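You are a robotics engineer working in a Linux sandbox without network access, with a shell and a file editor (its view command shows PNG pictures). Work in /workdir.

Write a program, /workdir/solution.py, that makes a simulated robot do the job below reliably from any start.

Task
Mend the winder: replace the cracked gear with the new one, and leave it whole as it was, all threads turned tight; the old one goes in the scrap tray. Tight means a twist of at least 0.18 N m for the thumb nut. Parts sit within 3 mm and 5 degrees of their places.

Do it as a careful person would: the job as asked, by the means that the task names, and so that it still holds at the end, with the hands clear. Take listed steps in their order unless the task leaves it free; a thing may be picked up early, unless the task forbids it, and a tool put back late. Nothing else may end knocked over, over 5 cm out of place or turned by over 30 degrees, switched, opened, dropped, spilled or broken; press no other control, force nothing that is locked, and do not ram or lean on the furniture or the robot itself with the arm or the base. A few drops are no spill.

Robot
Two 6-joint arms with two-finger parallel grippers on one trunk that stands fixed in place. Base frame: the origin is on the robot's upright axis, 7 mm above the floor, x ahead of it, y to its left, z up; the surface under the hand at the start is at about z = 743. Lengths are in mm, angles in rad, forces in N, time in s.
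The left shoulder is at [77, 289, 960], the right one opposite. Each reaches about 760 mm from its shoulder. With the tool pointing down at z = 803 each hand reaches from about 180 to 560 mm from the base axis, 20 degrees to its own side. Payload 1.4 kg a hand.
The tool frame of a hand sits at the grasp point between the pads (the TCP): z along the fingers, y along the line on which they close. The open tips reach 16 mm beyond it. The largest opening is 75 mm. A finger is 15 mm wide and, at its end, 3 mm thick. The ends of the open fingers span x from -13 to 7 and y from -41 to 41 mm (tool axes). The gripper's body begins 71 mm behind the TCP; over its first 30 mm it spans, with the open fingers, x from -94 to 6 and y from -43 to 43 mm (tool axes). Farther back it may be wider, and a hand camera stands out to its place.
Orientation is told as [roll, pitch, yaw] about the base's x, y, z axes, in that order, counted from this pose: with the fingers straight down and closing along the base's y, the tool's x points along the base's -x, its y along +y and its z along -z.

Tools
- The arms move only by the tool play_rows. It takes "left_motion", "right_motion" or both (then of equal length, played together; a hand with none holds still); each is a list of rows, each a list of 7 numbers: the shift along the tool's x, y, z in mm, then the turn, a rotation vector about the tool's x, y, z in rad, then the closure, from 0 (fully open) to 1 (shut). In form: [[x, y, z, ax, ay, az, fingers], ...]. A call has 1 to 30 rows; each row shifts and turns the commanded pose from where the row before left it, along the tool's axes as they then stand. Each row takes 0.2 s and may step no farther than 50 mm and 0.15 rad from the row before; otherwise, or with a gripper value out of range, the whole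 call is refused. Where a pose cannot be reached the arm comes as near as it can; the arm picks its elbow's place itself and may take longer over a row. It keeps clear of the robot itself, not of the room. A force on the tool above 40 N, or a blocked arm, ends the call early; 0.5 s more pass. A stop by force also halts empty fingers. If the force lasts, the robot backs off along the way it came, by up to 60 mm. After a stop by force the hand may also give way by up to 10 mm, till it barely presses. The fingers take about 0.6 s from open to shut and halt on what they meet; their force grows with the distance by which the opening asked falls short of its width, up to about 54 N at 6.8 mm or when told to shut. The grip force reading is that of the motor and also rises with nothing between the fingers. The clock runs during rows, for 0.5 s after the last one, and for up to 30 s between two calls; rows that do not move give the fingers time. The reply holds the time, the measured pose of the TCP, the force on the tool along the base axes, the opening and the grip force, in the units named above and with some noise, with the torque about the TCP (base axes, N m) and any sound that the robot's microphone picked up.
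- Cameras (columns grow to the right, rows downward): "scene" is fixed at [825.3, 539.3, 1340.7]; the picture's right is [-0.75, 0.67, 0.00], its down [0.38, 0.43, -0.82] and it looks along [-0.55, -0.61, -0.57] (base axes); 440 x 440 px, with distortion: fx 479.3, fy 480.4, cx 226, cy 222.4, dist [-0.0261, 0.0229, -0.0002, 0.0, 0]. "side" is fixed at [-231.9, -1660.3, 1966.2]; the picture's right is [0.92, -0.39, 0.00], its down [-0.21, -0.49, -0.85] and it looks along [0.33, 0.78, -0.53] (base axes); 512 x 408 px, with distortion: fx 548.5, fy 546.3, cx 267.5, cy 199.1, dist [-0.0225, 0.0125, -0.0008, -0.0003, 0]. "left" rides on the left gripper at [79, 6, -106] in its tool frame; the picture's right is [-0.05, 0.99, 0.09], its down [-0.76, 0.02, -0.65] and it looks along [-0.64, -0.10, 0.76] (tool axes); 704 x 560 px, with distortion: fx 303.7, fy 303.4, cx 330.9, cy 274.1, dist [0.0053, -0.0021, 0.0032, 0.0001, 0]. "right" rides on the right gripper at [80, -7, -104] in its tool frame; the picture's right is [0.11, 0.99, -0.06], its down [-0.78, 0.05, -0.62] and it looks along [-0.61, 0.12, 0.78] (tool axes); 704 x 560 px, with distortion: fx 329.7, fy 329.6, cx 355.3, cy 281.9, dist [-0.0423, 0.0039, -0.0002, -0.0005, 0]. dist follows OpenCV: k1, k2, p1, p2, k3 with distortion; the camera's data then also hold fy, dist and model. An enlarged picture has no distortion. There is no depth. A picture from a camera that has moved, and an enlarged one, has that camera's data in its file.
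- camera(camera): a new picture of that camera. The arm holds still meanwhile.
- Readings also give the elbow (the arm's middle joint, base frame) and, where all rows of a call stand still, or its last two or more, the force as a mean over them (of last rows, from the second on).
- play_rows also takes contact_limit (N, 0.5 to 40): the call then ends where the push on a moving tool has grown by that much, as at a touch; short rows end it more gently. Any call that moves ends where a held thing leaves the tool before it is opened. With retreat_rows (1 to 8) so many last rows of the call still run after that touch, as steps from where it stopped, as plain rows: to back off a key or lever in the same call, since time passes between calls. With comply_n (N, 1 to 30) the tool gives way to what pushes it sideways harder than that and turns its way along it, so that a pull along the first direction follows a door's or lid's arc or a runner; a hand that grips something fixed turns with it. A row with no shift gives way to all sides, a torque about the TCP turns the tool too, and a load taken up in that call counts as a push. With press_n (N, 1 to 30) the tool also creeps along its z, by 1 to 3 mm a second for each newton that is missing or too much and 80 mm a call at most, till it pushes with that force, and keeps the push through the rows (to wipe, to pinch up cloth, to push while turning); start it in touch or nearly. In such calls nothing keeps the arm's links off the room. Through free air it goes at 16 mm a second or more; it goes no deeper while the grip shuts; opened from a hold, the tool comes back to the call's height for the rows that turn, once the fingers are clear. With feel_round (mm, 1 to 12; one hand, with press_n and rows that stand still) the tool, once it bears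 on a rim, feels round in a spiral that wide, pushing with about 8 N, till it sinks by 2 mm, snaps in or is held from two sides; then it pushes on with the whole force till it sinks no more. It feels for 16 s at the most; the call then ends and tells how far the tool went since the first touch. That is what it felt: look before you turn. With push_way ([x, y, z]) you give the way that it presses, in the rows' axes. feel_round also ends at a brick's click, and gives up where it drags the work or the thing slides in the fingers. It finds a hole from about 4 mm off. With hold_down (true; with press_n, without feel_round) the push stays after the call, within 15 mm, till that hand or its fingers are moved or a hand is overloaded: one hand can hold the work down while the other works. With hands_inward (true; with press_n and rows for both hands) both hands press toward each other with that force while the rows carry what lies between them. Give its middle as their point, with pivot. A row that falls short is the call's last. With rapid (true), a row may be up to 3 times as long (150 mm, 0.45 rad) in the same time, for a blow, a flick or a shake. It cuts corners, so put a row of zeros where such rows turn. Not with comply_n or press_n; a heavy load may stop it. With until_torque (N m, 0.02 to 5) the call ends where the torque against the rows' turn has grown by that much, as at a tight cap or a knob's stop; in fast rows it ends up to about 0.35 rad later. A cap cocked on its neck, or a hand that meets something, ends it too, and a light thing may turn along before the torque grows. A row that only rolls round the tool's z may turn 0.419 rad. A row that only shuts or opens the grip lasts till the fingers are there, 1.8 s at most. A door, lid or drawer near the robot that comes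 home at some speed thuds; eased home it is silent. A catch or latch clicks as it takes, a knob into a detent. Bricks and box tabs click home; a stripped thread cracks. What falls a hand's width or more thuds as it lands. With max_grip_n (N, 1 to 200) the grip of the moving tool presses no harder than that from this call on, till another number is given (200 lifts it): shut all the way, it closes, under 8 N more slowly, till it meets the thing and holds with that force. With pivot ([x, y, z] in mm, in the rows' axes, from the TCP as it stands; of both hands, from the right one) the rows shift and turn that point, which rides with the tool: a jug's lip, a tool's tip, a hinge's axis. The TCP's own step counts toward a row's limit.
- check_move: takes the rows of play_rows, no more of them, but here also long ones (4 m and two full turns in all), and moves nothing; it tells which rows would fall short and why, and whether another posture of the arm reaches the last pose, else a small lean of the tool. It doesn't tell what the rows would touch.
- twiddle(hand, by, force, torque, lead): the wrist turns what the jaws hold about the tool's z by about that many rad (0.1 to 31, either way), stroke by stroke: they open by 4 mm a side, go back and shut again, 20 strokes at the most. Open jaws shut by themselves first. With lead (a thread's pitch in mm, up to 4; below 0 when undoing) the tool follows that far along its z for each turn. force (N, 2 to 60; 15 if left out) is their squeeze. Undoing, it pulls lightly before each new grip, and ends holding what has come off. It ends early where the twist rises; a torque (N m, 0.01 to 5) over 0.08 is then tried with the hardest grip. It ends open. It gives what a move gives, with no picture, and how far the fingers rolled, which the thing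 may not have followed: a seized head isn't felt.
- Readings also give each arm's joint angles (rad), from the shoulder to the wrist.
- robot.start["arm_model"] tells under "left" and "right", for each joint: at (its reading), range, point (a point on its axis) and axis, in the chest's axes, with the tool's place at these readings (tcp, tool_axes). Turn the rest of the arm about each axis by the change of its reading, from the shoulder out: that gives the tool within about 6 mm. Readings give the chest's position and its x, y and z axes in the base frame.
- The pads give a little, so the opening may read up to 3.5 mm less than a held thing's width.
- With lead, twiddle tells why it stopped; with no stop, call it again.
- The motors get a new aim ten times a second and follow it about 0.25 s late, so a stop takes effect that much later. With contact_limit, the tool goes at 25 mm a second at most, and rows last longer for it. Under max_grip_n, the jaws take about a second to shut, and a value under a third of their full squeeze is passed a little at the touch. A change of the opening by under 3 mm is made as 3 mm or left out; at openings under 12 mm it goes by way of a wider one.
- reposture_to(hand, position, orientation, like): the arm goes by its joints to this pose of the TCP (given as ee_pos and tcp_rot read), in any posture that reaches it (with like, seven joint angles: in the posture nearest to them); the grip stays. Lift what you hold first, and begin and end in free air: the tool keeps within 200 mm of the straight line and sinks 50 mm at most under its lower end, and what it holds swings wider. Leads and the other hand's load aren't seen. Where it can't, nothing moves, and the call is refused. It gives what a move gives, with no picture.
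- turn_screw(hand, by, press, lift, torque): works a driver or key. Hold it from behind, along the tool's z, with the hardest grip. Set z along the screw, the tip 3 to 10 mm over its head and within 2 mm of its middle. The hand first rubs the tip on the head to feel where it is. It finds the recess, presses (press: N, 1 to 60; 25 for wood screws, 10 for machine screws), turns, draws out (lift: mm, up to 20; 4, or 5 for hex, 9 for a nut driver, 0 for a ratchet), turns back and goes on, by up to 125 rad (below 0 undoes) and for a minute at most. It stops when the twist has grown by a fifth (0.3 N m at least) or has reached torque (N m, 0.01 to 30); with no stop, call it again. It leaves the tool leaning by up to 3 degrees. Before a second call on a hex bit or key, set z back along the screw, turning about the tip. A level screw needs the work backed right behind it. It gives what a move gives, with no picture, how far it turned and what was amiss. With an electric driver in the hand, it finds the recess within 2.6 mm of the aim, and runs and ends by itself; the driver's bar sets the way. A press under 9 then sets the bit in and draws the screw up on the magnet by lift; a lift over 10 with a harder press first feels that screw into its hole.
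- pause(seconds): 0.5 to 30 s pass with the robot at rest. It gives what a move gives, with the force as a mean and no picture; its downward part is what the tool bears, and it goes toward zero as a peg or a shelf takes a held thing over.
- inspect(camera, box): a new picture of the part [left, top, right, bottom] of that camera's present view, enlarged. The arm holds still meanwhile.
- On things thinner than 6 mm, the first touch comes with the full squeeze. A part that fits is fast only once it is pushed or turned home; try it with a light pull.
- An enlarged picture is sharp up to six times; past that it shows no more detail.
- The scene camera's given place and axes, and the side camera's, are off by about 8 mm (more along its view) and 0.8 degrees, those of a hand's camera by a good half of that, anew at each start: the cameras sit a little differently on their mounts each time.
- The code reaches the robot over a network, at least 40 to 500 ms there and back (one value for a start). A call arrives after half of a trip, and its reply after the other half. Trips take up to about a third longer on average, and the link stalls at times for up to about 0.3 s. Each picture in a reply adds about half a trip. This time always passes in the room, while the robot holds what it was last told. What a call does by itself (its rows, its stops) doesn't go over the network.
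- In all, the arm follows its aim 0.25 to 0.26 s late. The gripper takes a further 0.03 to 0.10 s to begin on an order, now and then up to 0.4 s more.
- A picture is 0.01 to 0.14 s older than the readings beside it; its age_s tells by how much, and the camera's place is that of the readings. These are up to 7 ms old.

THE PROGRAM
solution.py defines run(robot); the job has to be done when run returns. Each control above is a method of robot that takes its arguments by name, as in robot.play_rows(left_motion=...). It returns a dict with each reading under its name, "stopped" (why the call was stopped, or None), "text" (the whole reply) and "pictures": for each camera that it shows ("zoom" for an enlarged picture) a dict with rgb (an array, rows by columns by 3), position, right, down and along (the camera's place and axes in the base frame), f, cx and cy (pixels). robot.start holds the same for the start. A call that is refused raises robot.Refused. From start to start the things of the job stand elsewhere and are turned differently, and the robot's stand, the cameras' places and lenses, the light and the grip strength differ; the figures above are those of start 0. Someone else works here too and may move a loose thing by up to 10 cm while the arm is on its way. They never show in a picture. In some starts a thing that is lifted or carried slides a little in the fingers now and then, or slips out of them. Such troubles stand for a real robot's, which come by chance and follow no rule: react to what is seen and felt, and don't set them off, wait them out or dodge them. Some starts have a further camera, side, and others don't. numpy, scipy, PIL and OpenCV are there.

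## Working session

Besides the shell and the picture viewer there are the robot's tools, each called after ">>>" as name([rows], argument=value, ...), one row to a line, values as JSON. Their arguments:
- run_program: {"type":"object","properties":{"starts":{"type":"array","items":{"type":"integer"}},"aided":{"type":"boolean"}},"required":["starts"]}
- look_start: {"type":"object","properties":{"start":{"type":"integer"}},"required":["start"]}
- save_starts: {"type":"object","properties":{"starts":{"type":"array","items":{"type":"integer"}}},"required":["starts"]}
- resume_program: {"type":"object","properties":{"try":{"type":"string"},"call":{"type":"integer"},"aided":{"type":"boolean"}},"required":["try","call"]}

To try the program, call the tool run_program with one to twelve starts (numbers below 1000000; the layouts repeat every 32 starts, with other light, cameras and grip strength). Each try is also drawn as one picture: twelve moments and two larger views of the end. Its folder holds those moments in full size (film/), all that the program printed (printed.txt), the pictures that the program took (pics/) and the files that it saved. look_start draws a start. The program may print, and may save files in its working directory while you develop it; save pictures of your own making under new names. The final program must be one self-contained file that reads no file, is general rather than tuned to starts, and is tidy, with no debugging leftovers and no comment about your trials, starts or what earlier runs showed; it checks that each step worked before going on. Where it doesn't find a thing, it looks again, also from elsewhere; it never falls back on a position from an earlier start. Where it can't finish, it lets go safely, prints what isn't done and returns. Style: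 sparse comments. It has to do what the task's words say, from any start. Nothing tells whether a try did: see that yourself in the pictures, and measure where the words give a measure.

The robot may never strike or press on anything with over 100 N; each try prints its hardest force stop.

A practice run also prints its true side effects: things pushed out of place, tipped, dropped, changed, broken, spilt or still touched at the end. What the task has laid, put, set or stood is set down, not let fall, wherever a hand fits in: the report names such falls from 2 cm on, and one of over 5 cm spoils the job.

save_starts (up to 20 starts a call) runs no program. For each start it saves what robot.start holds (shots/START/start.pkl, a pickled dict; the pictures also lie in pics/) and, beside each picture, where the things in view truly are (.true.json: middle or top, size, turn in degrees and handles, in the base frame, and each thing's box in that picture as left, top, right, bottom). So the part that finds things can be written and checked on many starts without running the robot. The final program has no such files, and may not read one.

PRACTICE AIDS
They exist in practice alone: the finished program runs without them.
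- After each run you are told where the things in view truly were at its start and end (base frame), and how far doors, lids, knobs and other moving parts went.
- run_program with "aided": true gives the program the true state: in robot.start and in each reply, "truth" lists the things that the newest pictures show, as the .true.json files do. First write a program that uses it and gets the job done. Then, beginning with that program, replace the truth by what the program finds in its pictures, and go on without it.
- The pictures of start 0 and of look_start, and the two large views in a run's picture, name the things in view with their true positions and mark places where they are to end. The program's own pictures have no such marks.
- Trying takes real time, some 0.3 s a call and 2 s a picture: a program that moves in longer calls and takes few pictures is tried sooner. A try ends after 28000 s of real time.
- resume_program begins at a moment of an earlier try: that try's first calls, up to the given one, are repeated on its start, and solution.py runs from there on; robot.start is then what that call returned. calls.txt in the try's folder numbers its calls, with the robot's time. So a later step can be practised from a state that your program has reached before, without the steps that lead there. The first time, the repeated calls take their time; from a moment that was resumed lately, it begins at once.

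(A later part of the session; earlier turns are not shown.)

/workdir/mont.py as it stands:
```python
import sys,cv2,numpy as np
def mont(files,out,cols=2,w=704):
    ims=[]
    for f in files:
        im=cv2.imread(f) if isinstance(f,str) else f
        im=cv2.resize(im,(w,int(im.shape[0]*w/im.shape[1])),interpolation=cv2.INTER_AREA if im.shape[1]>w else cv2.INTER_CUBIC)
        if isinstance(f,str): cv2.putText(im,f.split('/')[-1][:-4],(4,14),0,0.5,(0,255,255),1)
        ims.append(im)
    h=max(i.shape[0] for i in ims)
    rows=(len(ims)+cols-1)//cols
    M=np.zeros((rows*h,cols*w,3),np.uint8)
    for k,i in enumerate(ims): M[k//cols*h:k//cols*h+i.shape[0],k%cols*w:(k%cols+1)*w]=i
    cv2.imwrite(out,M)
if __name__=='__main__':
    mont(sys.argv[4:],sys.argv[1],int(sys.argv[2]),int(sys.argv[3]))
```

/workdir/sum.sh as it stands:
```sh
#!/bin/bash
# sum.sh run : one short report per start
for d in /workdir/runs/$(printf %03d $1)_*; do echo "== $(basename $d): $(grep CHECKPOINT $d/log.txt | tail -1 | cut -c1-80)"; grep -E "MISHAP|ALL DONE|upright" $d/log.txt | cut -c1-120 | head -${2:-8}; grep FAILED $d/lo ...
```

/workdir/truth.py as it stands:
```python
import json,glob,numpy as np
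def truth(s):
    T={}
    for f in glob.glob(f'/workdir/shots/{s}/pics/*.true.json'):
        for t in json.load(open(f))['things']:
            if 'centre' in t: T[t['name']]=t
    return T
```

>>> run_program(starts=[171,164,192,193,194,195,197,198,199,200,202,206], aided=true)

```text
start 171: the program ran to its end; ended at 1651 s after 628 calls; force stops 0; side effects: none; picture: runs/029_start171/film.png
truly, at the start (base frame, mm): wool winder base middle [455.0, 2.0, 804.0], turned -133.0 degrees; large gear middle [473.0, 21.0, 795.0], turned -133.0 degrees; new gear middle [346.0, -251.0, 775.0], turned -143.0 degrees; gear bridge middle [455.0, 2.0, 796.0], turned -133.0 degrees; crank middle [473.0, 21.0, 821.0], turned -133.0 degrees; winding cone middle [417.0, -39.0, 845.0], turned -133.0 degrees; thumb nut middle [524.0, 76.0, 810.0], turned -133.0 degrees; cracked gear middle [420.0, -41.0, 795.0], turned -133.0 degrees; scrap tray top [690.0, 136.0, 763.0], turned -145.0 degrees; leaflet middle [591.0, -211.0, 891.0], turned -131.0 degrees; stitch length dial middle [588.0, -374.0, 993.0], turned to 100.0 degrees (shut 0.0, open 200.0); felt pen middle [346.0, -422.0, 765.0], turned -53.0 degrees; stitch selector dial middle [567.0, -397.0, 913.0], turned to 60.0 degrees (shut 0.0, open 180.0); reverse lever middle [600.0, -362.0, 919.0], slid to -0.0 (shut 0.0, open 20.0); stitch width dial middle [607.0, -394.0, 1028.0], turned to 0.0 degrees (shut 0.0, open 88.0); pen cap middle [297.0, -459.0, 766.0], turned -53.0 degrees
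truly, at the end (base frame, mm): wool winder base middle [453.0, 3.0, 804.0], turned -132.0 degrees; large gear middle [471.0, 24.0, 795.0], turned -132.0 degrees; new gear middle [416.0, -38.0, 795.0], turned -132.0 degrees; gear bridge middle [452.0, 3.0, 796.0], turned -132.0 degrees; crank middle [471.0, 24.0, 821.0], turned -132.0 degrees; winding cone middle [416.0, -38.0, 845.0], turned -132.0 degrees; thumb nut middle [521.0, 79.0, 810.0], turned -61.0 degrees; cracked gear middle [662.0, 131.0, 779.0], turned -100.0 degrees; scrap tray top [690.0, 136.0, 763.0], turned -145.0 degrees; felt pen middle [346.0, -422.0, 765.0], turned -53.0 degrees; pen cap middle [297.0, -459.0, 766.0], turned -53.0 degrees; sewing pedal middle [282.0, -598.0, 796.0], turned to -0.0 degrees (shut 0.0, open 12.0); lint brush middle [427.0, -511.0, 763.0], turned -31.0 degrees; stitch selector dial middle [567.0, -397.0, 913.0], turned to 60.0 degrees (shut 0.0, open 180.0); foot control middle [283.0, -598.0, 772.0], turned -131.0 degrees; stitch length dial middle [588.0, -374.0, 993.0], turned to 100.0 degrees (shut 0.0, open 200.0)
truly, parts that move: stitch length dial turns from 0 (shut) to 200 (open) degrees: 100 at the start, 100 to 100 on the way, 100 at the end; stitch selector dial turns from 0 (shut) to 180 (open) degrees: 60 at the start, 60 to 60 on the way, 60 at the end; reverse lever slides from 0 (shut) to 20 (open) mm: -0 at the start, -0 to -0 on the way, -0 at the end; stitch width dial turns from 0 (shut) to 88 (open) degrees: 0 at the start, 0 to 0 on the way, 0 at the end; sewing pedal turns from 0 (shut) to 12 (open) degrees: -0 at the start, -0 to -0 on the way, -0 at the end; bobbin cover slides from 0 (shut) to 32 (open) mm: 0 at the start, 0 to 0 on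 the way, 0 at the end; thread take-up lever slides from 0 (shut) to 34 (open) mm: 0 at the start, 0 to 0 on the way, 0 at the end

start 164: the program ran to its end; ended at 1628 s after 643 calls; force stops 0; side effects: none; picture: runs/029_start164/film.png
truly, at the start (base frame, mm): wool winder base middle [446.0, -27.0, 796.0], turned -45.0 degrees; large gear middle [427.0, -8.0, 787.0], turned -45.0 degrees; new gear middle [687.0, -202.0, 767.0], turned -46.0 degrees; gear bridge middle [446.0, -27.0, 788.0], turned -45.0 degrees; crank middle [426.0, -8.0, 813.0], turned -45.0 degrees; winding cone middle [484.0, -66.0, 837.0], turned -45.0 degrees; thumb nut middle [374.0, 45.0, 802.0], turned -45.0 degrees; cracked gear middle [487.0, -64.0, 787.0], turned -45.0 degrees; scrap tray top [316.0, 164.0, 755.0], turned -41.0 degrees; scrap tray middle [316.0, 164.0, 765.0], turned -41.0 degrees; fabric swatch middle [352.0, 380.0, 751.0], its own corners [[262.0, 353.0, 751.0], [328.0, 294.0, 751.0], [439.0, 408.0, 751.0], [373.0, 467.0, 751.0]], 100% lying open; empty bobbin middle [491.0, 337.0, 761.0], turned -46.0 degrees; bobbin middle [524.0, 303.0, 761.0], turned -46.0 degrees; empty bobbin middle [457.0, 372.0, 761.0], turned -46.0 degrees; bobbin tray middle [506.0, 352.0, 757.0], turned -46.0 degrees; leaflet middle [647.0, 78.0, 884.0], turned -46.0 degrees
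truly, at the end (base frame, mm): wool winder base middle [446.0, -27.0, 796.0], turned -45.0 degrees; large gear middle [427.0, -8.0, 787.0], turned -45.0 degrees; new gear middle [485.0, -66.0, 787.0], turned -46.0 degrees; gear bridge middle [447.0, -27.0, 788.0], turned -45.0 degrees; crank middle [428.0, -9.0, 813.0], turned -45.0 degrees; winding cone middle [485.0, -66.0, 837.0], turned -46.0 degrees; thumb nut middle [374.0, 45.0, 802.0], turned -20.0 degrees; cracked gear middle [322.0, 171.0, 771.0], turned 4.0 degrees; scrap tray top [316.0, 164.0, 755.0], turned -41.0 degrees; fabric swatch middle [352.0, 380.0, 751.0], its own corners [[262.0, 353.0, 751.0], [328.0, 294.0, 751.0], [439.0, 408.0, 751.0], [373.0, 467.0, 751.0]], 100% lying open; fabric swatch middle [261.0, 472.0, 752.0], its own corners [[168.0, 460.0, 752.0], [224.0, 391.0, 753.0], [351.0, 486.0, 752.0], [296.0, 554.0, 752.0]], 100% lying open; empty bobbin middle [457.0, 372.0, 761.0], turned -46.0 degrees; tailor chalk middle [361.0, 562.0, 754.0], turned 13.0 degrees; bobbin middle [487.0, 402.0, 761.0], turned -46.0 degrees; empty bobbin middle [491.0, 337.0, 761.0], turned -46.0 degrees; scrap tray middle [316.0, 164.0, 765.0], turned -41.0 degrees
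truly, parts that move: bobbin cover slides from 0 (shut) to 32 (open) mm: 0 at the start, 0 to 0 on the way, 0 at the end

start 192: the program ran to its end; ended at 1235 s after 516 calls; force stops 0; side effects: none; picture: runs/029_start192/film.png
truly, at the start (base frame, mm): wool winder base middle [425.0, -14.0, 790.0], turned -75.0 degrees; large gear middle [418.0, 13.0, 781.0], turned -75.0 degrees; new gear middle [520.0, -218.0, 761.0], turned -104.0 degrees; gear bridge middle [425.0, -14.0, 782.0], turned -75.0 degrees; crank middle [418.0, 12.0, 807.0], turned -75.0 degrees; winding cone middle [439.0, -67.0, 831.0], turned -75.0 degrees; thumb nut middle [399.0, 85.0, 796.0], turned -75.0 degrees; cracked gear middle [442.0, -66.0, 781.0], turned -75.0 degrees; scrap tray top [442.0, 270.0, 749.0], turned -85.0 degrees; scrap tray middle [442.0, 270.0, 759.0], turned -85.0 degrees; leaflet middle [659.0, 37.0, 878.0], turned -79.0 degrees; pen cap middle [578.0, -317.0, 752.0], turned -46.0 degrees; felt pen middle [622.0, -275.0, 751.0], turned -46.0 degrees
truly, at the end (base frame, mm): wool winder base middle [425.0, -13.0, 790.0], turned -76.0 degrees; large gear middle [418.0, 13.0, 781.0], turned -75.0 degrees; new gear middle [439.0, -66.0, 781.0], turned -75.0 degrees; gear bridge middle [425.0, -13.0, 782.0], turned -76.0 degrees; crank middle [419.0, 14.0, 807.0], turned -76.0 degrees; winding cone middle [439.0, -66.0, 831.0], turned -75.0 degrees; thumb nut middle [400.0, 86.0, 796.0], turned 42.0 degrees; cracked gear middle [443.0, 271.0, 765.0], turned -40.0 degrees; scrap tray top [442.0, 270.0, 749.0], turned -85.0 degrees; scrap tray middle [442.0, 270.0, 759.0], turned -85.0 degrees; pen cap middle [578.0, -317.0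, 752.0], turned -46.0 degrees; fabric swatch middle [576.0, 452.0, 745.0], its own corners [[486.0, 479.0, 745.0], [509.0, 393.0, 745.0], [664.0, 428.0, 745.0], [641.0, 513.0, 745.0]], 100% lying open; fabric swatch middle [550.0, 579.0, 746.0], its own corners [[465.0, 619.0, 746.0], [475.0, 531.0, 747.0], [633.0, 541.0, 746.0], [624.0, 628.0, 745.0]], 100% lying open; felt pen middle [622.0, -275.0, 751.0], turned -46.0 degrees; empty bobbin middle [660.0, 388.0, 755.0], turned -79.0 degrees; empty bobbin middle [669.0, 341.0, 755.0], turned -79.0 degrees
truly, parts that move: stitch selector dial turns from 0 (shut) to 180 (open) degrees: 60 at the start, 60 to 60 on the way, 60 at the end; stitch length dial turns from 0 (shut) to 200 (open) degrees: 100 at the start, 100 to 100 on the way, 100 at the end; reverse lever slides from 0 (shut) to 20 (open) mm: -0 at the start, -0 to -0 on the way, -0 at the end; sewing pedal turns from 0 (shut) to 12 (open) degrees: -0 at the start, -0 to -0 on the way, -0 at the end

start 193: the program ran to its end; ended at 1577 s after 670 calls; force stops 0; side effects: none; picture: runs/029_start193/film.png
truly, at the start (base frame, mm): wool winder base middle [452.0, -223.0, 799.0], turned -68.0 degrees; large gear middle [442.0, -198.0, 790.0], turned -68.0 degrees; new gear middle [547.0, -363.0, 770.0], turned -84.0 degrees; gear bridge middle [452.0, -223.0, 790.0], turned -68.0 degrees; crank middle [441.0, -198.0, 815.0], turned -68.0 degrees; winding cone middle [473.0, -274.0, 839.0], turned -68.0 degrees; thumb nut middle [413.0, -129.0, 804.0], turned -68.0 degrees; cracked gear middle [476.0, -273.0, 790.0], turned -68.0 degrees; scrap tray top [306.0, 84.0, 757.0], turned -57.0 degrees; fabric swatch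 middle [298.0, 377.0, 755.0], its own corners [[204.0, 380.0, 754.0], [248.0, 303.0, 755.0], [389.0, 375.0, 754.0], [346.0, 452.0, 754.0]], 100% lying open; fabric swatch middle [372.0, 271.0, 754.0], its own corners [[279.0, 259.0, 754.0], [333.0, 190.0, 754.0], [462.0, 283.0, 754.0], [408.0, 352.0, 754.0]], 100% lying open; empty bobbin middle [474.0, 245.0, 763.0], turned -55.0 degrees; tailor chalk middle [421.0, 439.0, 757.0], turned 7.0 degrees; thimble middle [506.0, 354.0, 764.0], turned -26.0 degrees; bobbin middle [509.0, 269.0, 763.0], turned -55.0 degrees; empty bobbin middle [502.0, 205.0, 763.0], turned -55.0 degrees
truly, at the end (base frame, mm): wool winder base middle [451.0, -222.0, 799.0], turned -68.0 degrees; large gear middle [441.0, -197.0, 790.0], turned -68.0 degrees; new gear middle [472.0, -273.0, 790.0], turned -65.0 degrees; gear bridge middle [451.0, -223.0, 790.0], turned -68.0 degrees; crank middle [441.0, -197.0, 815.0], turned -67.0 degrees; winding cone middle [473.0, -273.0, 839.0], turned -65.0 degrees; thumb nut middle [413.0, -128.0, 804.0], turned -61.0 degrees; cracked gear middle [317.0, 92.0, 774.0], turned -7.0 degrees; scrap tray top [306.0, 84.0, 757.0], turned -57.0 degrees; fabric swatch middle [298.0, 377.0, 755.0], its own corners [[204.0, 380.0, 754.0], [248.0, 303.0, 755.0], [389.0, 375.0, 754.0], [346.0, 452.0, 754.0]], 100% lying open; tailor chalk middle [288.0, 520.0, 757.0], turned -44.0 degrees; fabric swatch middle [372.0, 271.0, 754.0], its own corners [[279.0, 259.0, 754.0], [333.0, 190.0, 754.0], [462.0, 283.0, 754.0], [408.0, 352.0, 754.0]], 100% lying open; tailor chalk middle [421.0, 439.0, 757.0], turned 7.0 degrees; ruler middle [261.0, 573.0, 755.0], turned 35.0 degrees; thimble middle [506.0, 354.0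, 764.0], turned -26.0 degrees; empty bobbin middle [474.0, 245.0, 763.0], turned -55.0 degrees
truly, parts that move: thread take-up lever slides from 0 (shut) to 34 (open) mm: 0 at the start, 0 to 0 on the way, 0 at the end; bobbin cover slides from 0 (shut) to 32 (open) mm: 0 at the start, 0 to 0 on the way, 0 at the end; thread tension dial turns from 0 (shut) to 110 (open) degrees: 41.1 at the start, 41.1 to 41.1 on the way, 41.1 at the end

start 194: the program ran to its end; ended at 1178 s after 488 calls; force stops 0; side effects: none; picture: runs/029_start194/film.png
truly, at the start (base frame, mm): wool winder base middle [426.0, -4.0, 804.0], turned -84.0 degrees; large gear middle [423.0, 23.0, 795.0], turned -84.0 degrees; new gear middle [471.0, -212.0, 775.0], turned -74.0 degrees; gear bridge middle [426.0, -4.0, 795.0], turned -84.0 degrees; crank middle [423.0, 23.0, 820.0], turned -84.0 degrees; winding cone middle [432.0, -59.0, 844.0], turned -84.0 degrees; thumb nut middle [416.0, 97.0, 809.0], turned -84.0 degrees; cracked gear middle [435.0, -58.0, 795.0], turned -84.0 degrees; scrap tray top [466.0, 280.0, 762.0], turned -90.0 degrees; scrap tray middle [466.0, 280.0, 772.0], turned -90.0 degrees; leaflet middle [655.0, -35.0, 891.0], turned -90.0 degrees; felt pen middle [595.0, -378.0, 764.0], turned 7.0 degrees
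truly, at the end (base frame, mm): wool winder base middle [426.0, -4.0, 804.0], turned -84.0 degrees; large gear middle [423.0, 23.0, 795.0], turned -84.0 degrees; new gear middle [432.0, -58.0, 795.0], turned -84.0 degrees; gear bridge middle [426.0, -4.0, 795.0], turned -84.0 degrees; crank middle [423.0, 23.0, 820.0], turned -85.0 degrees; winding cone middle [432.0, -58.0, 844.0], turned -84.0 degrees; thumb nut middle [415.0, 98.0, 809.0], turned 36.0 degrees; cracked gear middle [468.0, 282.0, 779.0], turned -46.0 degrees; scrap tray top [466.0, 280.0, 762.0], turned -90.0 degrees; scrap tray middle [466.0, 280.0, 772.0], turned -90.0 degrees; felt pen middle [595.0, -378.0, 764.0], turned 7.0 degrees; pen cap middle [602.0, -439.0, 765.0], turned 7.0 degrees; fabric swatch middle [654.0, 387.0, 759.0], its own corners [[571.0, 431.0, 759.0], [577.0, 343.0, 759.0], [736.0, 346.0, 759.0], [730.0, 435.0, 759.0]], 100% lying open; fabric swatch middle [654.0, 517.0, 760.0], its own corners [[578.0, 573.0, 759.0], [570.0, 485.0, 760.0], [728.0, 464.0, 759.0], [736.0, 551.0, 759.0]], 100% lying open
truly, parts that move: stitch selector dial turns from 0 (shut) to 180 (open) degrees: 60 at the start, 60 to 60 on the way, 60 at the end; needle position dial turns from 0 (shut) to 48 (open) degrees: 24 at the start, 24 to 24 on the way, 24 at the end; stitch width dial turns from 0 (shut) to 88 (open) degrees: 0 at the start, 0 to 0 on the way, 0 at the end; thread tension dial turns from 0 (shut) to 110 (open) degrees: 41.1 at the start, 41.1 to 41.1 on the way, 41.1 at the end; sewing pedal turns from 0 (shut) to 12 (open) degrees: -0 at the start, -0 to -0 on the way, -0 at the end

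start 195: the program ran to its end; ended at 1473 s after 586 calls; force stops 0; side effects: none; picture: runs/029_start195/film.png
truly, at the start (base frame, mm): wool winder base middle [489.0, 44.0, 800.0], turned -72.0 degrees; large gear middle [481.0, 70.0, 791.0], turned -72.0 degrees; new gear middle [593.0, -201.0, 771.0], turned -94.0 degrees; gear bridge middle [489.0, 44.0, 791.0], turned -72.0 degrees; crank middle [480.0, 70.0, 816.0], turned -72.0 degrees; winding cone middle [506.0, -8.0, 840.0], turned -72.0 degrees; thumb nut middle [457.0, 141.0, 805.0], turned -72.0 degrees; cracked gear middle [509.0, -7.0, 791.0], turned -72.0 degrees; scrap tray top [475.0, 315.0, 758.0], turned -53.0 degrees; scrap tray middle [475.0, 315.0, 768.0], turned -53.0 degrees
truly, at the end (base frame, mm): wool winder base middle [489.0, 45.0, 800.0], turned -72.0 degrees; large gear middle [481.0, 70.0, 791.0], turned -72.0 degrees; new gear middle [506.0, -7.0, 791.0], turned -69.0 degrees; gear bridge middle [488.0, 44.0, 791.0], turned -72.0 degrees; crank middle [481.0, 70.0, 816.0], turned -72.0 degrees; winding cone middle [506.0, -7.0, 840.0], turned -69.0 degrees; thumb nut middle [457.0, 142.0, 805.0], turned 57.0 degrees; cracked gear middle [477.0, 321.0, 775.0], turned -50.0 degrees; scrap tray top [475.0, 320.0, 758.0], turned -50.0 degrees; scrap tray middle [475.0, 320.0, 768.0], turned -50.0 degrees; fabric swatch middle [653.0, 436.0, 755.0], its own corners [[562.0, 463.0, 755.0], [586.0, 377.0, 755.0], [741.0, 413.0, 755.0], [718.0, 498.0, 755.0]], 100% lying open; fabric swatch middle [626.0, 563.0, 756.0], its own corners [[541.0, 603.0, 755.0], [551.0, 515.0, 756.0], [710.0, 526.0, 755.0], [700.0, 613.0, 755.0]], 100% lying open
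truly, parts that move: stitch length dial turns from 0 (shut) to 200 (open) degrees: 100 at the start, 100 to 100 on the way, 100 at the end; stitch selector dial turns from 0 (shut) to 180 (open) degrees: 60 at the start, 60 to 60 on the way, 60 at the end; stitch width dial turns from 0 (shut) to 88 (open) degrees: 0 at the start, 0 to 0 on the way, 0 at the end; needle position dial turns from 0 (shut) to 48 (open) degrees: 24 at the start, 24 to 24 on the way, 24 at the end; thread tension dial turns from 0 (shut) to 110 (open) degrees: 41.1 at the start, 41.1 to 41.1 on the way, 41.1 at the end; sewing pedal turns from 0 (shut) to 12 (open) degrees: -0 at the start, -0 to -0 on the way, -0 at the end; power switch slides from 0 (shut) to 9 (open) mm: -0 at the start, -0 to -0 on the way, -0 at the end; bobbin cover slides from 0 (shut) to 32 (open) mm: 0 at the start, 0 to 0 on the way, 0 at the end

start 197: the program ran to its end; ended at 1241 s after 539 calls; force stops 0; side effects: none; picture: runs/029_start197/film.png
truly, at the start (base frame, mm): wool winder base middle [451.0, -74.0, 792.0], turned -104.0 degrees; large gear middle [458.0, -48.0, 783.0], turned -104.0 degrees; new gear middle [463.0, -320.0, 763.0], turned -73.0 degrees; gear bridge middle [451.0, -74.0, 783.0], turned -104.0 degrees; crank middle [457.0, -48.0, 808.0], turned -104.0 degrees; winding cone middle [437.0, -127.0, 832.0], turned -104.0 degrees; thumb nut middle [476.0, 25.0, 797.0], turned -104.0 degrees; cracked gear middle [440.0, -128.0, 783.0], turned -104.0 degrees; scrap tray top [473.0, 261.0, 750.0], turned -75.0 degrees; scrap tray middle [473.0, 261.0, 760.0], turned -75.0 degrees; leaflet middle [664.0, -101.0, 879.0], turned -94.0 degrees
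truly, at the end (base frame, mm): wool winder base middle [450.0, -72.0, 792.0], turned -104.0 degrees; large gear middle [457.0, -46.0, 783.0], turned -104.0 degrees; new gear middle [437.0, -126.0, 783.0], turned -105.0 degrees; gear bridge middle [451.0, -72.0, 783.0], turned -104.0 degrees; crank middle [456.0, -46.0, 808.0], turned -104.0 degrees; winding cone middle [437.0, -126.0, 832.0], turned -104.0 degrees; thumb nut middle [475.0, 27.0, 797.0], turned 19.0 degrees; cracked gear middle [475.0, 261.0, 767.0], turned -76.0 degrees; scrap tray top [473.0, 261.0, 750.0], turned -75.0 degrees; scrap tray middle [473.0, 261.0, 760.0], turned -75.0 degrees; pen cap middle [577.0, -452.0, 753.0], turned -51.0 degrees; felt pen middle [624.0, -414.0, 752.0], turned -51.0 degrees
truly, parts that move: thread tension dial turns from 0 (shut) to 110 (open) degrees: 41.1 at the start, 41.1 to 41.1 on the way, 41.1 at the end; stitch selector dial turns from 0 (shut) to 180 (open) degrees: 60 at the start, 60 to 60 on the way, 60 at the end; stitch length dial turns from 0 (shut) to 200 (open) degrees: 100 at the start, 100 to 100 on the way, 100 at the end; needle position dial turns from 0 (shut) to 48 (open) degrees: 24 at the start, 24 to 24 on the way, 24 at the end; sewing pedal turns from 0 (shut) to 12 (open) degrees: -0 at the start, -0 to -0 on the way, -0 at the end; stitch width dial turns from 0 (shut) to 88 (open) degrees: 0 at the start, 0 to 0 on the way, 0 at the end

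start 198: the program ran to its end; ended at 1632 s after 578 calls; force stops 0; side effects: none; picture: runs/029_start198/film.png
truly, at the start (base frame, mm): wool winder base middle [471.0, 57.0, 793.0], turned -42.0 degrees; large gear middle [451.0, 75.0, 784.0], turned -42.0 degrees; new gear middle [610.0, -103.0, 764.0], turned -35.0 degrees; gear bridge middle [471.0, 57.0, 785.0], turned -42.0 degrees; crank middle [451.0, 75.0, 810.0], turned -42.0 degrees; winding cone middle [512.0, 21.0, 834.0], turned -42.0 degrees; thumb nut middle [395.0, 125.0, 799.0], turned -42.0 degrees; cracked gear middle [514.0, 23.0, 784.0], turned -42.0 degrees; scrap tray top [320.0, 217.0, 752.0], turned -34.0 degrees; scrap tray middle [320.0, 217.0, 762.0], turned -34.0 degrees; thread take-up lever middle [642.0, 332.0, 1020.0], slid to 0.0 (shut 0.0, open 34.0); leaflet middle [651.0, 169.0, 881.0], turned -42.0 degrees; fabric swatch middle [336.0, 451.0, 748.0], its own corners [[248.0, 418.0, 748.0], [317.0, 363.0, 748.0], [421.0, 484.0, 748.0], [351.0, 539.0, 748.0]], 100% lying open; bobbin middle [513.0, 386.0, 758.0], turned -42.0 degrees; empty bobbin middle [477.0, 418.0, 758.0], turned -42.0 degrees; empty bobbin middle [441.0, 450.0, 758.0], turned -42.0 degrees
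truly, at the end (base frame, mm): wool winder base middle [471.0, 58.0, 793.0], turned -42.0 degrees; large gear middle [451.0, 76.0, 784.0], turned -42.0 degrees; new gear middle [512.0, 22.0, 784.0], turned -40.0 degrees; gear bridge middle [471.0, 58.0, 785.0], turned -42.0 degrees; crank middle [451.0, 77.0, 810.0], turned -42.0 degrees; winding cone middle [512.0, 22.0, 834.0], turned -38.0 degrees; thumb nut middle [395.0, 126.0, 799.0], turned 113.0 degrees; cracked gear middle [322.0, 223.0, 768.0], turned -34.0 degrees; scrap tray top [320.0, 217.0, 752.0], turned -34.0 degrees; fabric swatch middle [336.0, 451.0, 748.0], its own corners [[248.0, 418.0, 748.0], [317.0, 363.0, 748.0], [421.0, 484.0, 748.0], [351.0, 539.0, 748.0]], 100% lying open; fabric swatch middle [239.0, 537.0, 749.0], its own corners [[147.0, 518.0, 749.0], [207.0, 453.0, 750.0], [328.0, 557.0, 749.0], [268.0, 621.0, 749.0]], 100% lying open; scrap tray middle [320.0, 217.0, 762.0], turned -34.0 degrees; empty bobbin middle [441.0, 450.0, 758.0], turned -42.0 degrees; thimble middle [412.0, 516.0, 758.0], turned -30.0 degrees; empty bobbin middle [477.0, 418.0, 758.0], turned -42.0 degrees; bobbin middle [469.0, 482.0, 758.0], turned -42.0 degrees
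truly, parts that move: thread take-up lever slides from 0 (shut) to 34 (open) mm: 0 at the start, 0 to 0 on the way, 0 at the end; bobbin cover slides from 0 (shut) to 32 (open) mm: 0 at the start, 0 to 0 on the way, 0 at the end; stitch length dial turns from 0 (shut) to 200 (open) degrees: 100 at the start, 100 to 100 on the way, 100 at the end; feed dog slides from -3 (shut) to 3 (open) mm: -0 at the start, -0 to -0 on the way, -0 at the end; needle position dial turns from 0 (shut) to 48 (open) degrees: 24 at the start, 24 to 24 on the way, 24 at the end; needle bar slides from 0 (shut) to 26 (open) mm: 0 at the start, 0 to 0 on the way, 0 at the end; thread tension dial turns from 0 (shut) to 110 (open) degrees: 41.1 at the start, 41.1 to 41.1 on the way, 41.1 at the end

start 199: the program ran to its end; ended at 915 s after 405 calls; force stops 0; side effects: none; picture: runs/029_start199/film.png
truly, at the start (base frame, mm): wool winder base middle [440.0, -82.0, 793.0], turned -39.0 degrees; large gear middle [419.0, -66.0, 784.0], turned -39.0 degrees; new gear middle [633.0, -223.0, 764.0], turned -94.0 degrees; gear bridge middle [440.0, -82.0, 785.0], turned -39.0 degrees; crank middle [419.0, -66.0, 810.0], turned -39.0 degrees; winding cone middle [483.0, -117.0, 834.0], turned -39.0 degrees; thumb nut middle [361.0, -19.0, 799.0], turned -39.0 degrees; cracked gear middle [485.0, -114.0, 784.0], turned -39.0 degrees; scrap tray top [279.0, 155.0, 752.0], turned -40.0 degrees; scrap tray middle [279.0, 155.0, 762.0], turned -40.0 degrees; fabric swatch middle [375.0, 345.0, 748.0], its own corners [[283.0, 325.0, 748.0], [345.0, 261.0, 748.0], [464.0, 367.0, 748.0], [403.0, 430.0, 748.0]], 100% lying open; leaflet middle [648.0, 23.0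, 880.0], turned -50.0 degrees; bobbin middle [541.0, 257.0, 758.0], turned -50.0 degrees; thread take-up lever middle [661.0, 184.0, 1020.0], slid to 0.0 (shut 0.0, open 34.0); empty bobbin middle [511.0, 293.0, 758.0], turned -50.0 degrees; empty bobbin middle [480.0, 330.0, 758.0], turned -50.0 degrees
truly, at the end (base frame, mm): wool winder base middle [440.0, -82.0, 793.0], turned -39.0 degrees; large gear middle [419.0, -66.0, 784.0], turned -38.0 degrees; new gear middle [483.0, -116.0, 784.0], turned -39.0 degrees; gear bridge middle [440.0, -82.0, 785.0], turned -39.0 degrees; crank middle [295.0, 25.0, 768.0], turned -54.0 degrees; winding cone middle [399.0, 97.0, 792.0], turned -9.0 degrees; thumb nut middle [169.0, 136.0, 758.0], turned -123.0 degrees; cracked gear middle [278.0, 156.0, 768.0], turned 5.0 degrees; scrap tray top [279.0, 155.0, 752.0], turned -40.0 degrees; scrap tray middle [279.0, 155.0, 762.0], turned -40.0 degrees; fabric swatch middle [291.0, 444.0, 749.0], its own corners [[198.0, 438.0, 749.0], [248.0, 366.0, 750.0], [382.0, 452.0, 748.0], [332.0, 523.0, 748.0]], 100% lying open; fabric swatch middle [375.0, 345.0, 748.0], its own corners [[283.0, 325.0, 748.0], [345.0, 261.0, 748.0], [464.0, 367.0, 748.0], [403.0, 430.0, 748.0]], 100% lying open; empty bobbin middle [480.0, 330.0, 758.0], turned -50.0 degrees; tailor chalk middle [351.0, 578.0, 751.0], turned 27.0 degrees; tailor chalk middle [420.0, 550.0, 751.0], turned -30.0 degrees; bobbin middle [511.0, 357.0, 758.0], turned -50.0 degrees
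truly, parts that move: thread take-up lever slides from 0 (shut) to 34 (open) mm: 0 at the start, 0 to 0 on the way, 0 at the end; bobbin cover slides from 0 (shut) to 32 (open) mm: 0 at the start, 0 to 0 on the way, 0 at the end

start 200: the program ran to its end; ended at 1513 s after 565 calls; force stops 0; side effects: none; picture: runs/029_start200/film.png
truly, at the start (base frame, mm): wool winder base middle [461.0, 3.0, 792.0], turned -99.0 degrees; large gear middle [465.0, 30.0, 783.0], turned -99.0 degrees; new gear middle [456.0, -267.0, 763.0], turned -69.0 degrees; gear bridge middle [461.0, 3.0, 783.0], turned -99.0 degrees; crank middle [465.0, 30.0, 808.0], turned -99.0 degrees; winding cone middle [453.0, -51.0, 832.0], turned -99.0 degrees; thumb nut middle [476.0, 104.0, 797.0], turned -99.0 degrees; cracked gear middle [456.0, -51.0, 783.0], turned -99.0 degrees; scrap tray top [510.0, 274.0, 750.0], turned -66.0 degrees; scrap tray middle [510.0, 274.0, 760.0], turned -66.0 degrees; leaflet middle [687.0, -55.0, 879.0], turned -89.0 degrees
truly, at the end (base frame, mm): wool winder base middle [461.0, 4.0, 792.0], turned -99.0 degrees; large gear middle [466.0, 31.0, 783.0], turned -98.0 degrees; new gear middle [453.0, -50.0, 783.0], turned -103.0 degrees; gear bridge middle [461.0, 4.0, 783.0], turned -99.0 degrees; crank middle [466.0, 31.0, 809.0], turned -98.0 degrees; winding cone middle [454.0, -50.0, 832.0], turned -104.0 degrees; thumb nut middle [476.0, 105.0, 797.0], turned 24.0 degrees; cracked gear middle [512.0, 273.0, 767.0], turned -66.0 degrees; scrap tray top [510.0, 274.0, 750.0], turned -66.0 degrees; scrap tray middle [510.0, 274.0, 760.0], turned -66.0 degrees; pen cap middle [574.0, -413.0, 754.0], turned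 -32.0 degrees; felt pen middle [607.0, -362.0, 753.0], turned -32.0 degrees
truly, parts that move: stitch length dial turns from 0 (shut) to 200 (open) degrees: 100 at the start, 100 to 100 on the way, 100 at the end; needle position dial turns from 0 (shut) to 48 (open) degrees: 24 at the start, 24 to 24 on the way, 24 at the end; thread tension dial turns from 0 (shut) to 110 (open) degrees: 41.1 at the start, 41.1 to 41.1 on the way, 41.1 at the end; accessory drawer slides from 0 (shut) to 95 (open) mm: 0 at the start, 0 to 0 on the way, 0 at the end; stitch width dial turns from 0 (shut) to 88 (open) degrees: 0 at the start, 0 to 0 on the way, 0 at the end; power switch slides from 0 (shut) to 9 (open) mm: -0 at the start, -0 to -0 on the way, -0 at the end; sewing pedal turns from 0 (shut) to 12 (open) degrees: -0 at the start, -0 to -0 on the way, -0 at the end

start 202: the program ran to its end; ended at 1600 s after 605 calls; force stops 0; side effects: none; picture: runs/029_start202/film.png
truly, at the start (base frame, mm): wool winder base middle [389.0, -90.0, 786.0], turned -70.0 degrees; large gear middle [379.0, -64.0, 777.0], turned -70.0 degrees; new gear middle [552.0, -296.0, 757.0], turned -71.0 degrees; gear bridge middle [389.0, -90.0, 778.0], turned -70.0 degrees; crank middle [379.0, -64.0, 803.0], turned -70.0 degrees; winding cone middle [408.0, -141.0, 827.0], turned -70.0 degrees; thumb nut middle [353.0, 6.0, 792.0], turned -70.0 degrees; cracked gear middle [411.0, -140.0, 777.0], turned -70.0 degrees; scrap tray top [282.0, 138.0, 745.0], turned -53.0 degrees; scrap tray middle [282.0, 138.0, 755.0], turned -53.0 degrees; fabric swatch middle [361.0, 327.0, 741.0], its own corners [[268.0, 317.0, 741.0], [321.0, 247.0, 741.0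], [452.0, 338.0, 741.0], [398.0, 409.0, 741.0]], 100% lying open; leaflet middle [596.0, -24.0, 873.0], turned -56.0 degrees; empty bobbin middle [490.0, 260.0, 751.0], turned -56.0 degrees; empty bobbin middle [463.0, 300.0, 751.0], turned -56.0 degrees; bobbin tray middle [507.0, 272.0, 747.0], turned -56.0 degrees; thread tension dial middle [667.0, 107.0, 1010.0], turned to 41.1 degrees (shut 0.0, open 110.0)
truly, at the end (base frame, mm): wool winder base middle [389.0, -89.0, 786.0], turned -70.0 degrees; large gear middle [380.0, -64.0, 777.0], turned -70.0 degrees; new gear middle [408.0, -141.0, 777.0], turned -70.0 degrees; gear bridge middle [389.0, -88.0, 778.0], turned -70.0 degrees; crank middle [380.0, -64.0, 803.0], turned -70.0 degrees; winding cone middle [408.0, -140.0, 827.0], turned -70.0 degrees; thumb nut middle [354.0, 7.0, 792.0], turned -75.0 degrees; cracked gear middle [283.0, 139.0, 761.0], turned -8.0 degrees; scrap tray top [282.0, 138.0, 745.0], turned -53.0 degrees; fabric swatch middle [289.0, 435.0, 742.0], its own corners [[195.0, 439.0, 742.0], [237.0, 362.0, 743.0], [380.0, 432.0, 741.0], [338.0, 509.0, 741.0]], 100% lying open; fabric swatch middle [361.0, 327.0, 741.0], its own corners [[268.0, 317.0, 741.0], [321.0, 247.0, 741.0], [452.0, 338.0, 741.0], [398.0, 409.0, 741.0]], 100% lying open; empty bobbin middle [463.0, 300.0, 751.0], turned -56.0 degrees; bobbin middle [498.0, 324.0, 751.0], turned -56.0 degrees; scrap tray middle [282.0, 138.0, 755.0], turned -53.0 degrees; empty bobbin middle [490.0, 260.0, 751.0], turned -56.0 degrees; bobbin tray middle [507.0, 272.0, 747.0], turned -56.0 degrees
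truly, parts that move: thread tension dial turns from 0 (shut) to 110 (open) degrees: 41.1 at the start, 41.1 to 41.1 on the way, 41.1 at the end; thread take-up lever slides from 0 (shut) to 34 (open) mm: 0 at the start, 0 to 0 on the way, 0 at the end; bobbin cover slides from 0 (shut) to 32 (open) mm: 0 at the start, 0 to 0 on the way, 0 at the end

start 206: the program ran to its end; ended at 1391 s after 589 calls; force stops 0; side effects: none; picture: runs/029_start206/film.png
truly, at the start (base frame, mm): wool winder base middle [473.0, -7.0, 796.0], turned -92.0 degrees; large gear middle [474.0, 20.0, 787.0], turned -92.0 degrees; new gear middle [539.0, -211.0, 767.0], turned -59.0 degrees; gear bridge middle [473.0, -7.0, 787.0], turned -92.0 degrees; crank middle [473.0, 20.0, 812.0], turned -92.0 degrees; winding cone middle [471.0, -62.0, 836.0], turned -92.0 degrees; thumb nut middle [476.0, 95.0, 801.0], turned -92.0 degrees; cracked gear middle [475.0, -62.0, 787.0], turned -92.0 degrees; scrap tray top [487.0, 280.0, 754.0], turned -86.0 degrees; scrap tray middle [487.0, 280.0, 764.0], turned -86.0 degrees; leaflet middle [707.0, 13.0, 883.0], turned -85.0 degrees
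truly, at the end (base frame, mm): wool winder base middle [474.0, -6.0, 796.0], turned -92.0 degrees; large gear middle [474.0, 21.0, 787.0], turned -94.0 degrees; new gear middle [471.0, -61.0, 787.0], turned -82.0 degrees; gear bridge middle [474.0, -6.0, 787.0], turned -92.0 degrees; crank middle [474.0, 21.0, 812.0], turned -94.0 degrees; winding cone middle [471.0, -61.0, 836.0], turned -81.0 degrees; thumb nut middle [477.0, 96.0, 801.0], turned 28.0 degrees; cracked gear middle [487.0, 282.0, 771.0], turned -42.0 degrees; scrap tray top [487.0, 280.0, 754.0], turned -86.0 degrees; scrap tray middle [487.0, 280.0, 764.0], turned -86.0 degrees; felt pen middle [652.0, -328.0, 756.0], turned 13.0 degrees; pen cap middle [666.0, -387.0, 758.0], turned 13.0 degrees
truly, parts that move: thread tension dial turns from 0 (shut) to 110 (open) degrees: 41.1 at the start, 41.1 to 41.1 on the way, 41.1 at the end; stitch length dial turns from 0 (shut) to 200 (open) degrees: 100 at the start, 100 to 100 on the way, 100 at the end; stitch width dial turns from 0 (shut) to 88 (open) degrees: 0 at the start, 0 to 0 on the way, 0 at the end; needle position dial turns from 0 (shut) to 48 (open) degrees: 24 at the start, 24 to 24 on the way, 24 at the end; sewing pedal turns from 0 (shut) to 12 (open) degrees: -0 at the start, -0 to -0 on the way, -0 at the end
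```

```bash
cd /workdir; ./sum.sh 29 6 | head -60; tail -22 runs/029_start199/log.txt | cut -c1-200; tail -c 500 runs/029_start199/log.txt
```

```text
== 029_start164: [643] CHECKPOINT take the hands clear 2084 1627.9
[643] ALL DONE
== 029_start171: [628] CHECKPOINT take the hands clear 2192 1650.8
[628] ALL DONE
== 029_start192: [516] CHECKPOINT take the hands clear 1674 1235.3
[516] ALL DONE
== 029_start193: [670] CHECKPOINT take the hands clear 2039 1577.0
[311] MISHAP the bridge isn't seen
[344] MISHAP the fingers don't get round the bridge
[408] MISHAP the bridge doesn't sit right
[670] ALL DONE
== 029_start194: [488] CHECKPOINT take the hands clear 1558 1177.5
[488] ALL DONE
== 029_start195: [586] CHECKPOINT take the hands clear 1934 1473.3
[205] MISHAP the bridge slipped from the fingers
[326] MISHAP the bridge slipped from the fingers
[586] ALL DONE
== 029_start197: [539] CHECKPOINT take the hands clear 1700 1241.0
[208] MISHAP the scrap tray isn't where it was
[539] ALL DONE
== 029_start198: [578] CHECKPOINT take the hands clear 2130 1631.8
[578] ALL DONE
== 029_start199: [340] CHECKPOINT put back the bridge 997 802.9
[353] MISHAP the thumb nut isn't seen
 make_room raise Trouble(f"there is no room to move the {thing.name}") <run_path>.Trouble: there is no room to move the thumb nut
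== 029_start200: [565] CHECKPOINT take the hands clear 1941 1512.9
[565] ALL DONE
== 029_start202: [605] CHECKPOINT take the hands clear 2050 1599.9
[605] ALL DONE
== 029_start206: [589] CHECKPOINT take the hands clear 2011 1391.3
[544] MISHAP the cone doesn't go home
[589] ALL DONE
[374] REC thumb nut False [-332. 10. -0.] M 0.31 1057
[375] REC thumb nut False [-350. -22. -0.] M 0.33 1058
[379] LOOK left winder True W 0.72 [0.5 -0.2 1.6 0.2 -0.3 -0.1] [0. 0. 0.] y0.0 t0.0 TRUE [440 -82 748] y-39 t0
[381] recognise thumb nut 0.22 False [-221.3 46.3 -1.7] y16.0 t34.3 TRUE [-348 -1 0] y-84 t0
[381] REC thumb nut False [-255. -16. 10.] M 0.22 1073
[383] REC thumb nut False [-212. -24. 0.] M 0.32 1076
[385] REC thumb nut False [-334. -28. 0.] M 0.35 1081
[387] recognise thumb nut 0.27 False [-353. 6. 17.8] y-56.9 t134.3 TRUE [-348 -1 0] y-84 t0
[387] REC thumb nut False [-348. 6. -0.] M 0.27 1085
[388] REC thumb nut False [-353. 61. -0.] M 0.28 1086
[389] REC thumb nut False [-133. 30. 0.] M 0.18 1089
[390] REC thumb nut False [-275. 86. 2.] M 0.24 1092
[392] REC thumb nut False [-80. 0. 0.] M 0.28 1098
[393] REC thumb nut False [-60. 85. 0.] M 0.22 1101
[394] REC thumb nut False [0. 0. 0.] M 0.21 1103
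[395] REC thumb nut False [60. 85. 0.] M 0.17 1106
[397] REC thumb nut False [80. 0. 0.] M 0.22 1111
[401] LOOK right winder True W 0.76 [0.8 -3.5 -0.1 -0.5 0.2 -0.3] [0. 0. 0.] y0.0 t0.0 TRUE [440 -82 748] y-39 t0
[404] recognise thumb nut 0.62 False [-350.1 1.9 1.3] y40.1 t1.6 TRUE [-348 -1 0] y-84 t0
[405] LOOK right thumb nut True M 0.58 [-0.2 0.4 -0. -0.4 -0.3 -0.9] [-351.1 2.3 -0. ] y39.2 t0.5 TRUE [-348 -1 0] y-84 t0
[405] REC thumb nut True [-255. -16. 10.] 1132
[405] FAILED ^^ File "solution.py", line 1895, in persist return step(*things) File "solution.py", line 1845, in screw_on self.bring(nut, self.seats(nut), self.start_nut) ~~~~~~~~~~^^^^^^^^^^^^^^^^^^^
55. -16. 10.] 1132
[405] FAILED ^^ File "solution.py", line 1895, in persist return step(*things) File "solution.py", line 1845, in screw_on self.bring(nut, self.seats(nut), self.start_nut) ~~~~~~~~~~^^^^^^^^^^^^^^^^^^^^^^^^^^^^^^^^^^^^^^ File "solution.py", line 1730, in bring self.make_room(thing, goals) ~~~~~~~~~~~~~~^^^^^^^^^^^^^^ File "solution.py", line 1722, in make_room raise Trouble(f"there is no room to move the {thing.name}") <run_path>.Trouble: there is no room to move the thumb nut
```

```bash
cd /workdir; grep -h -i -E "robot itself|own body|trunk|its own" runs/*/log.txt | cut -c1-260 | sort | uniq | head -8; ./py -c "
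from lib import *
mont(['/workdir/start0/pics/000_scene.png','/workdir/start0/pics/000_side.png',sorted(glob.glob('/workdir/runs/029_start199/film/*'))[-1]],'/tmp/m.png',3,600)"
```

```text
(no output)
```

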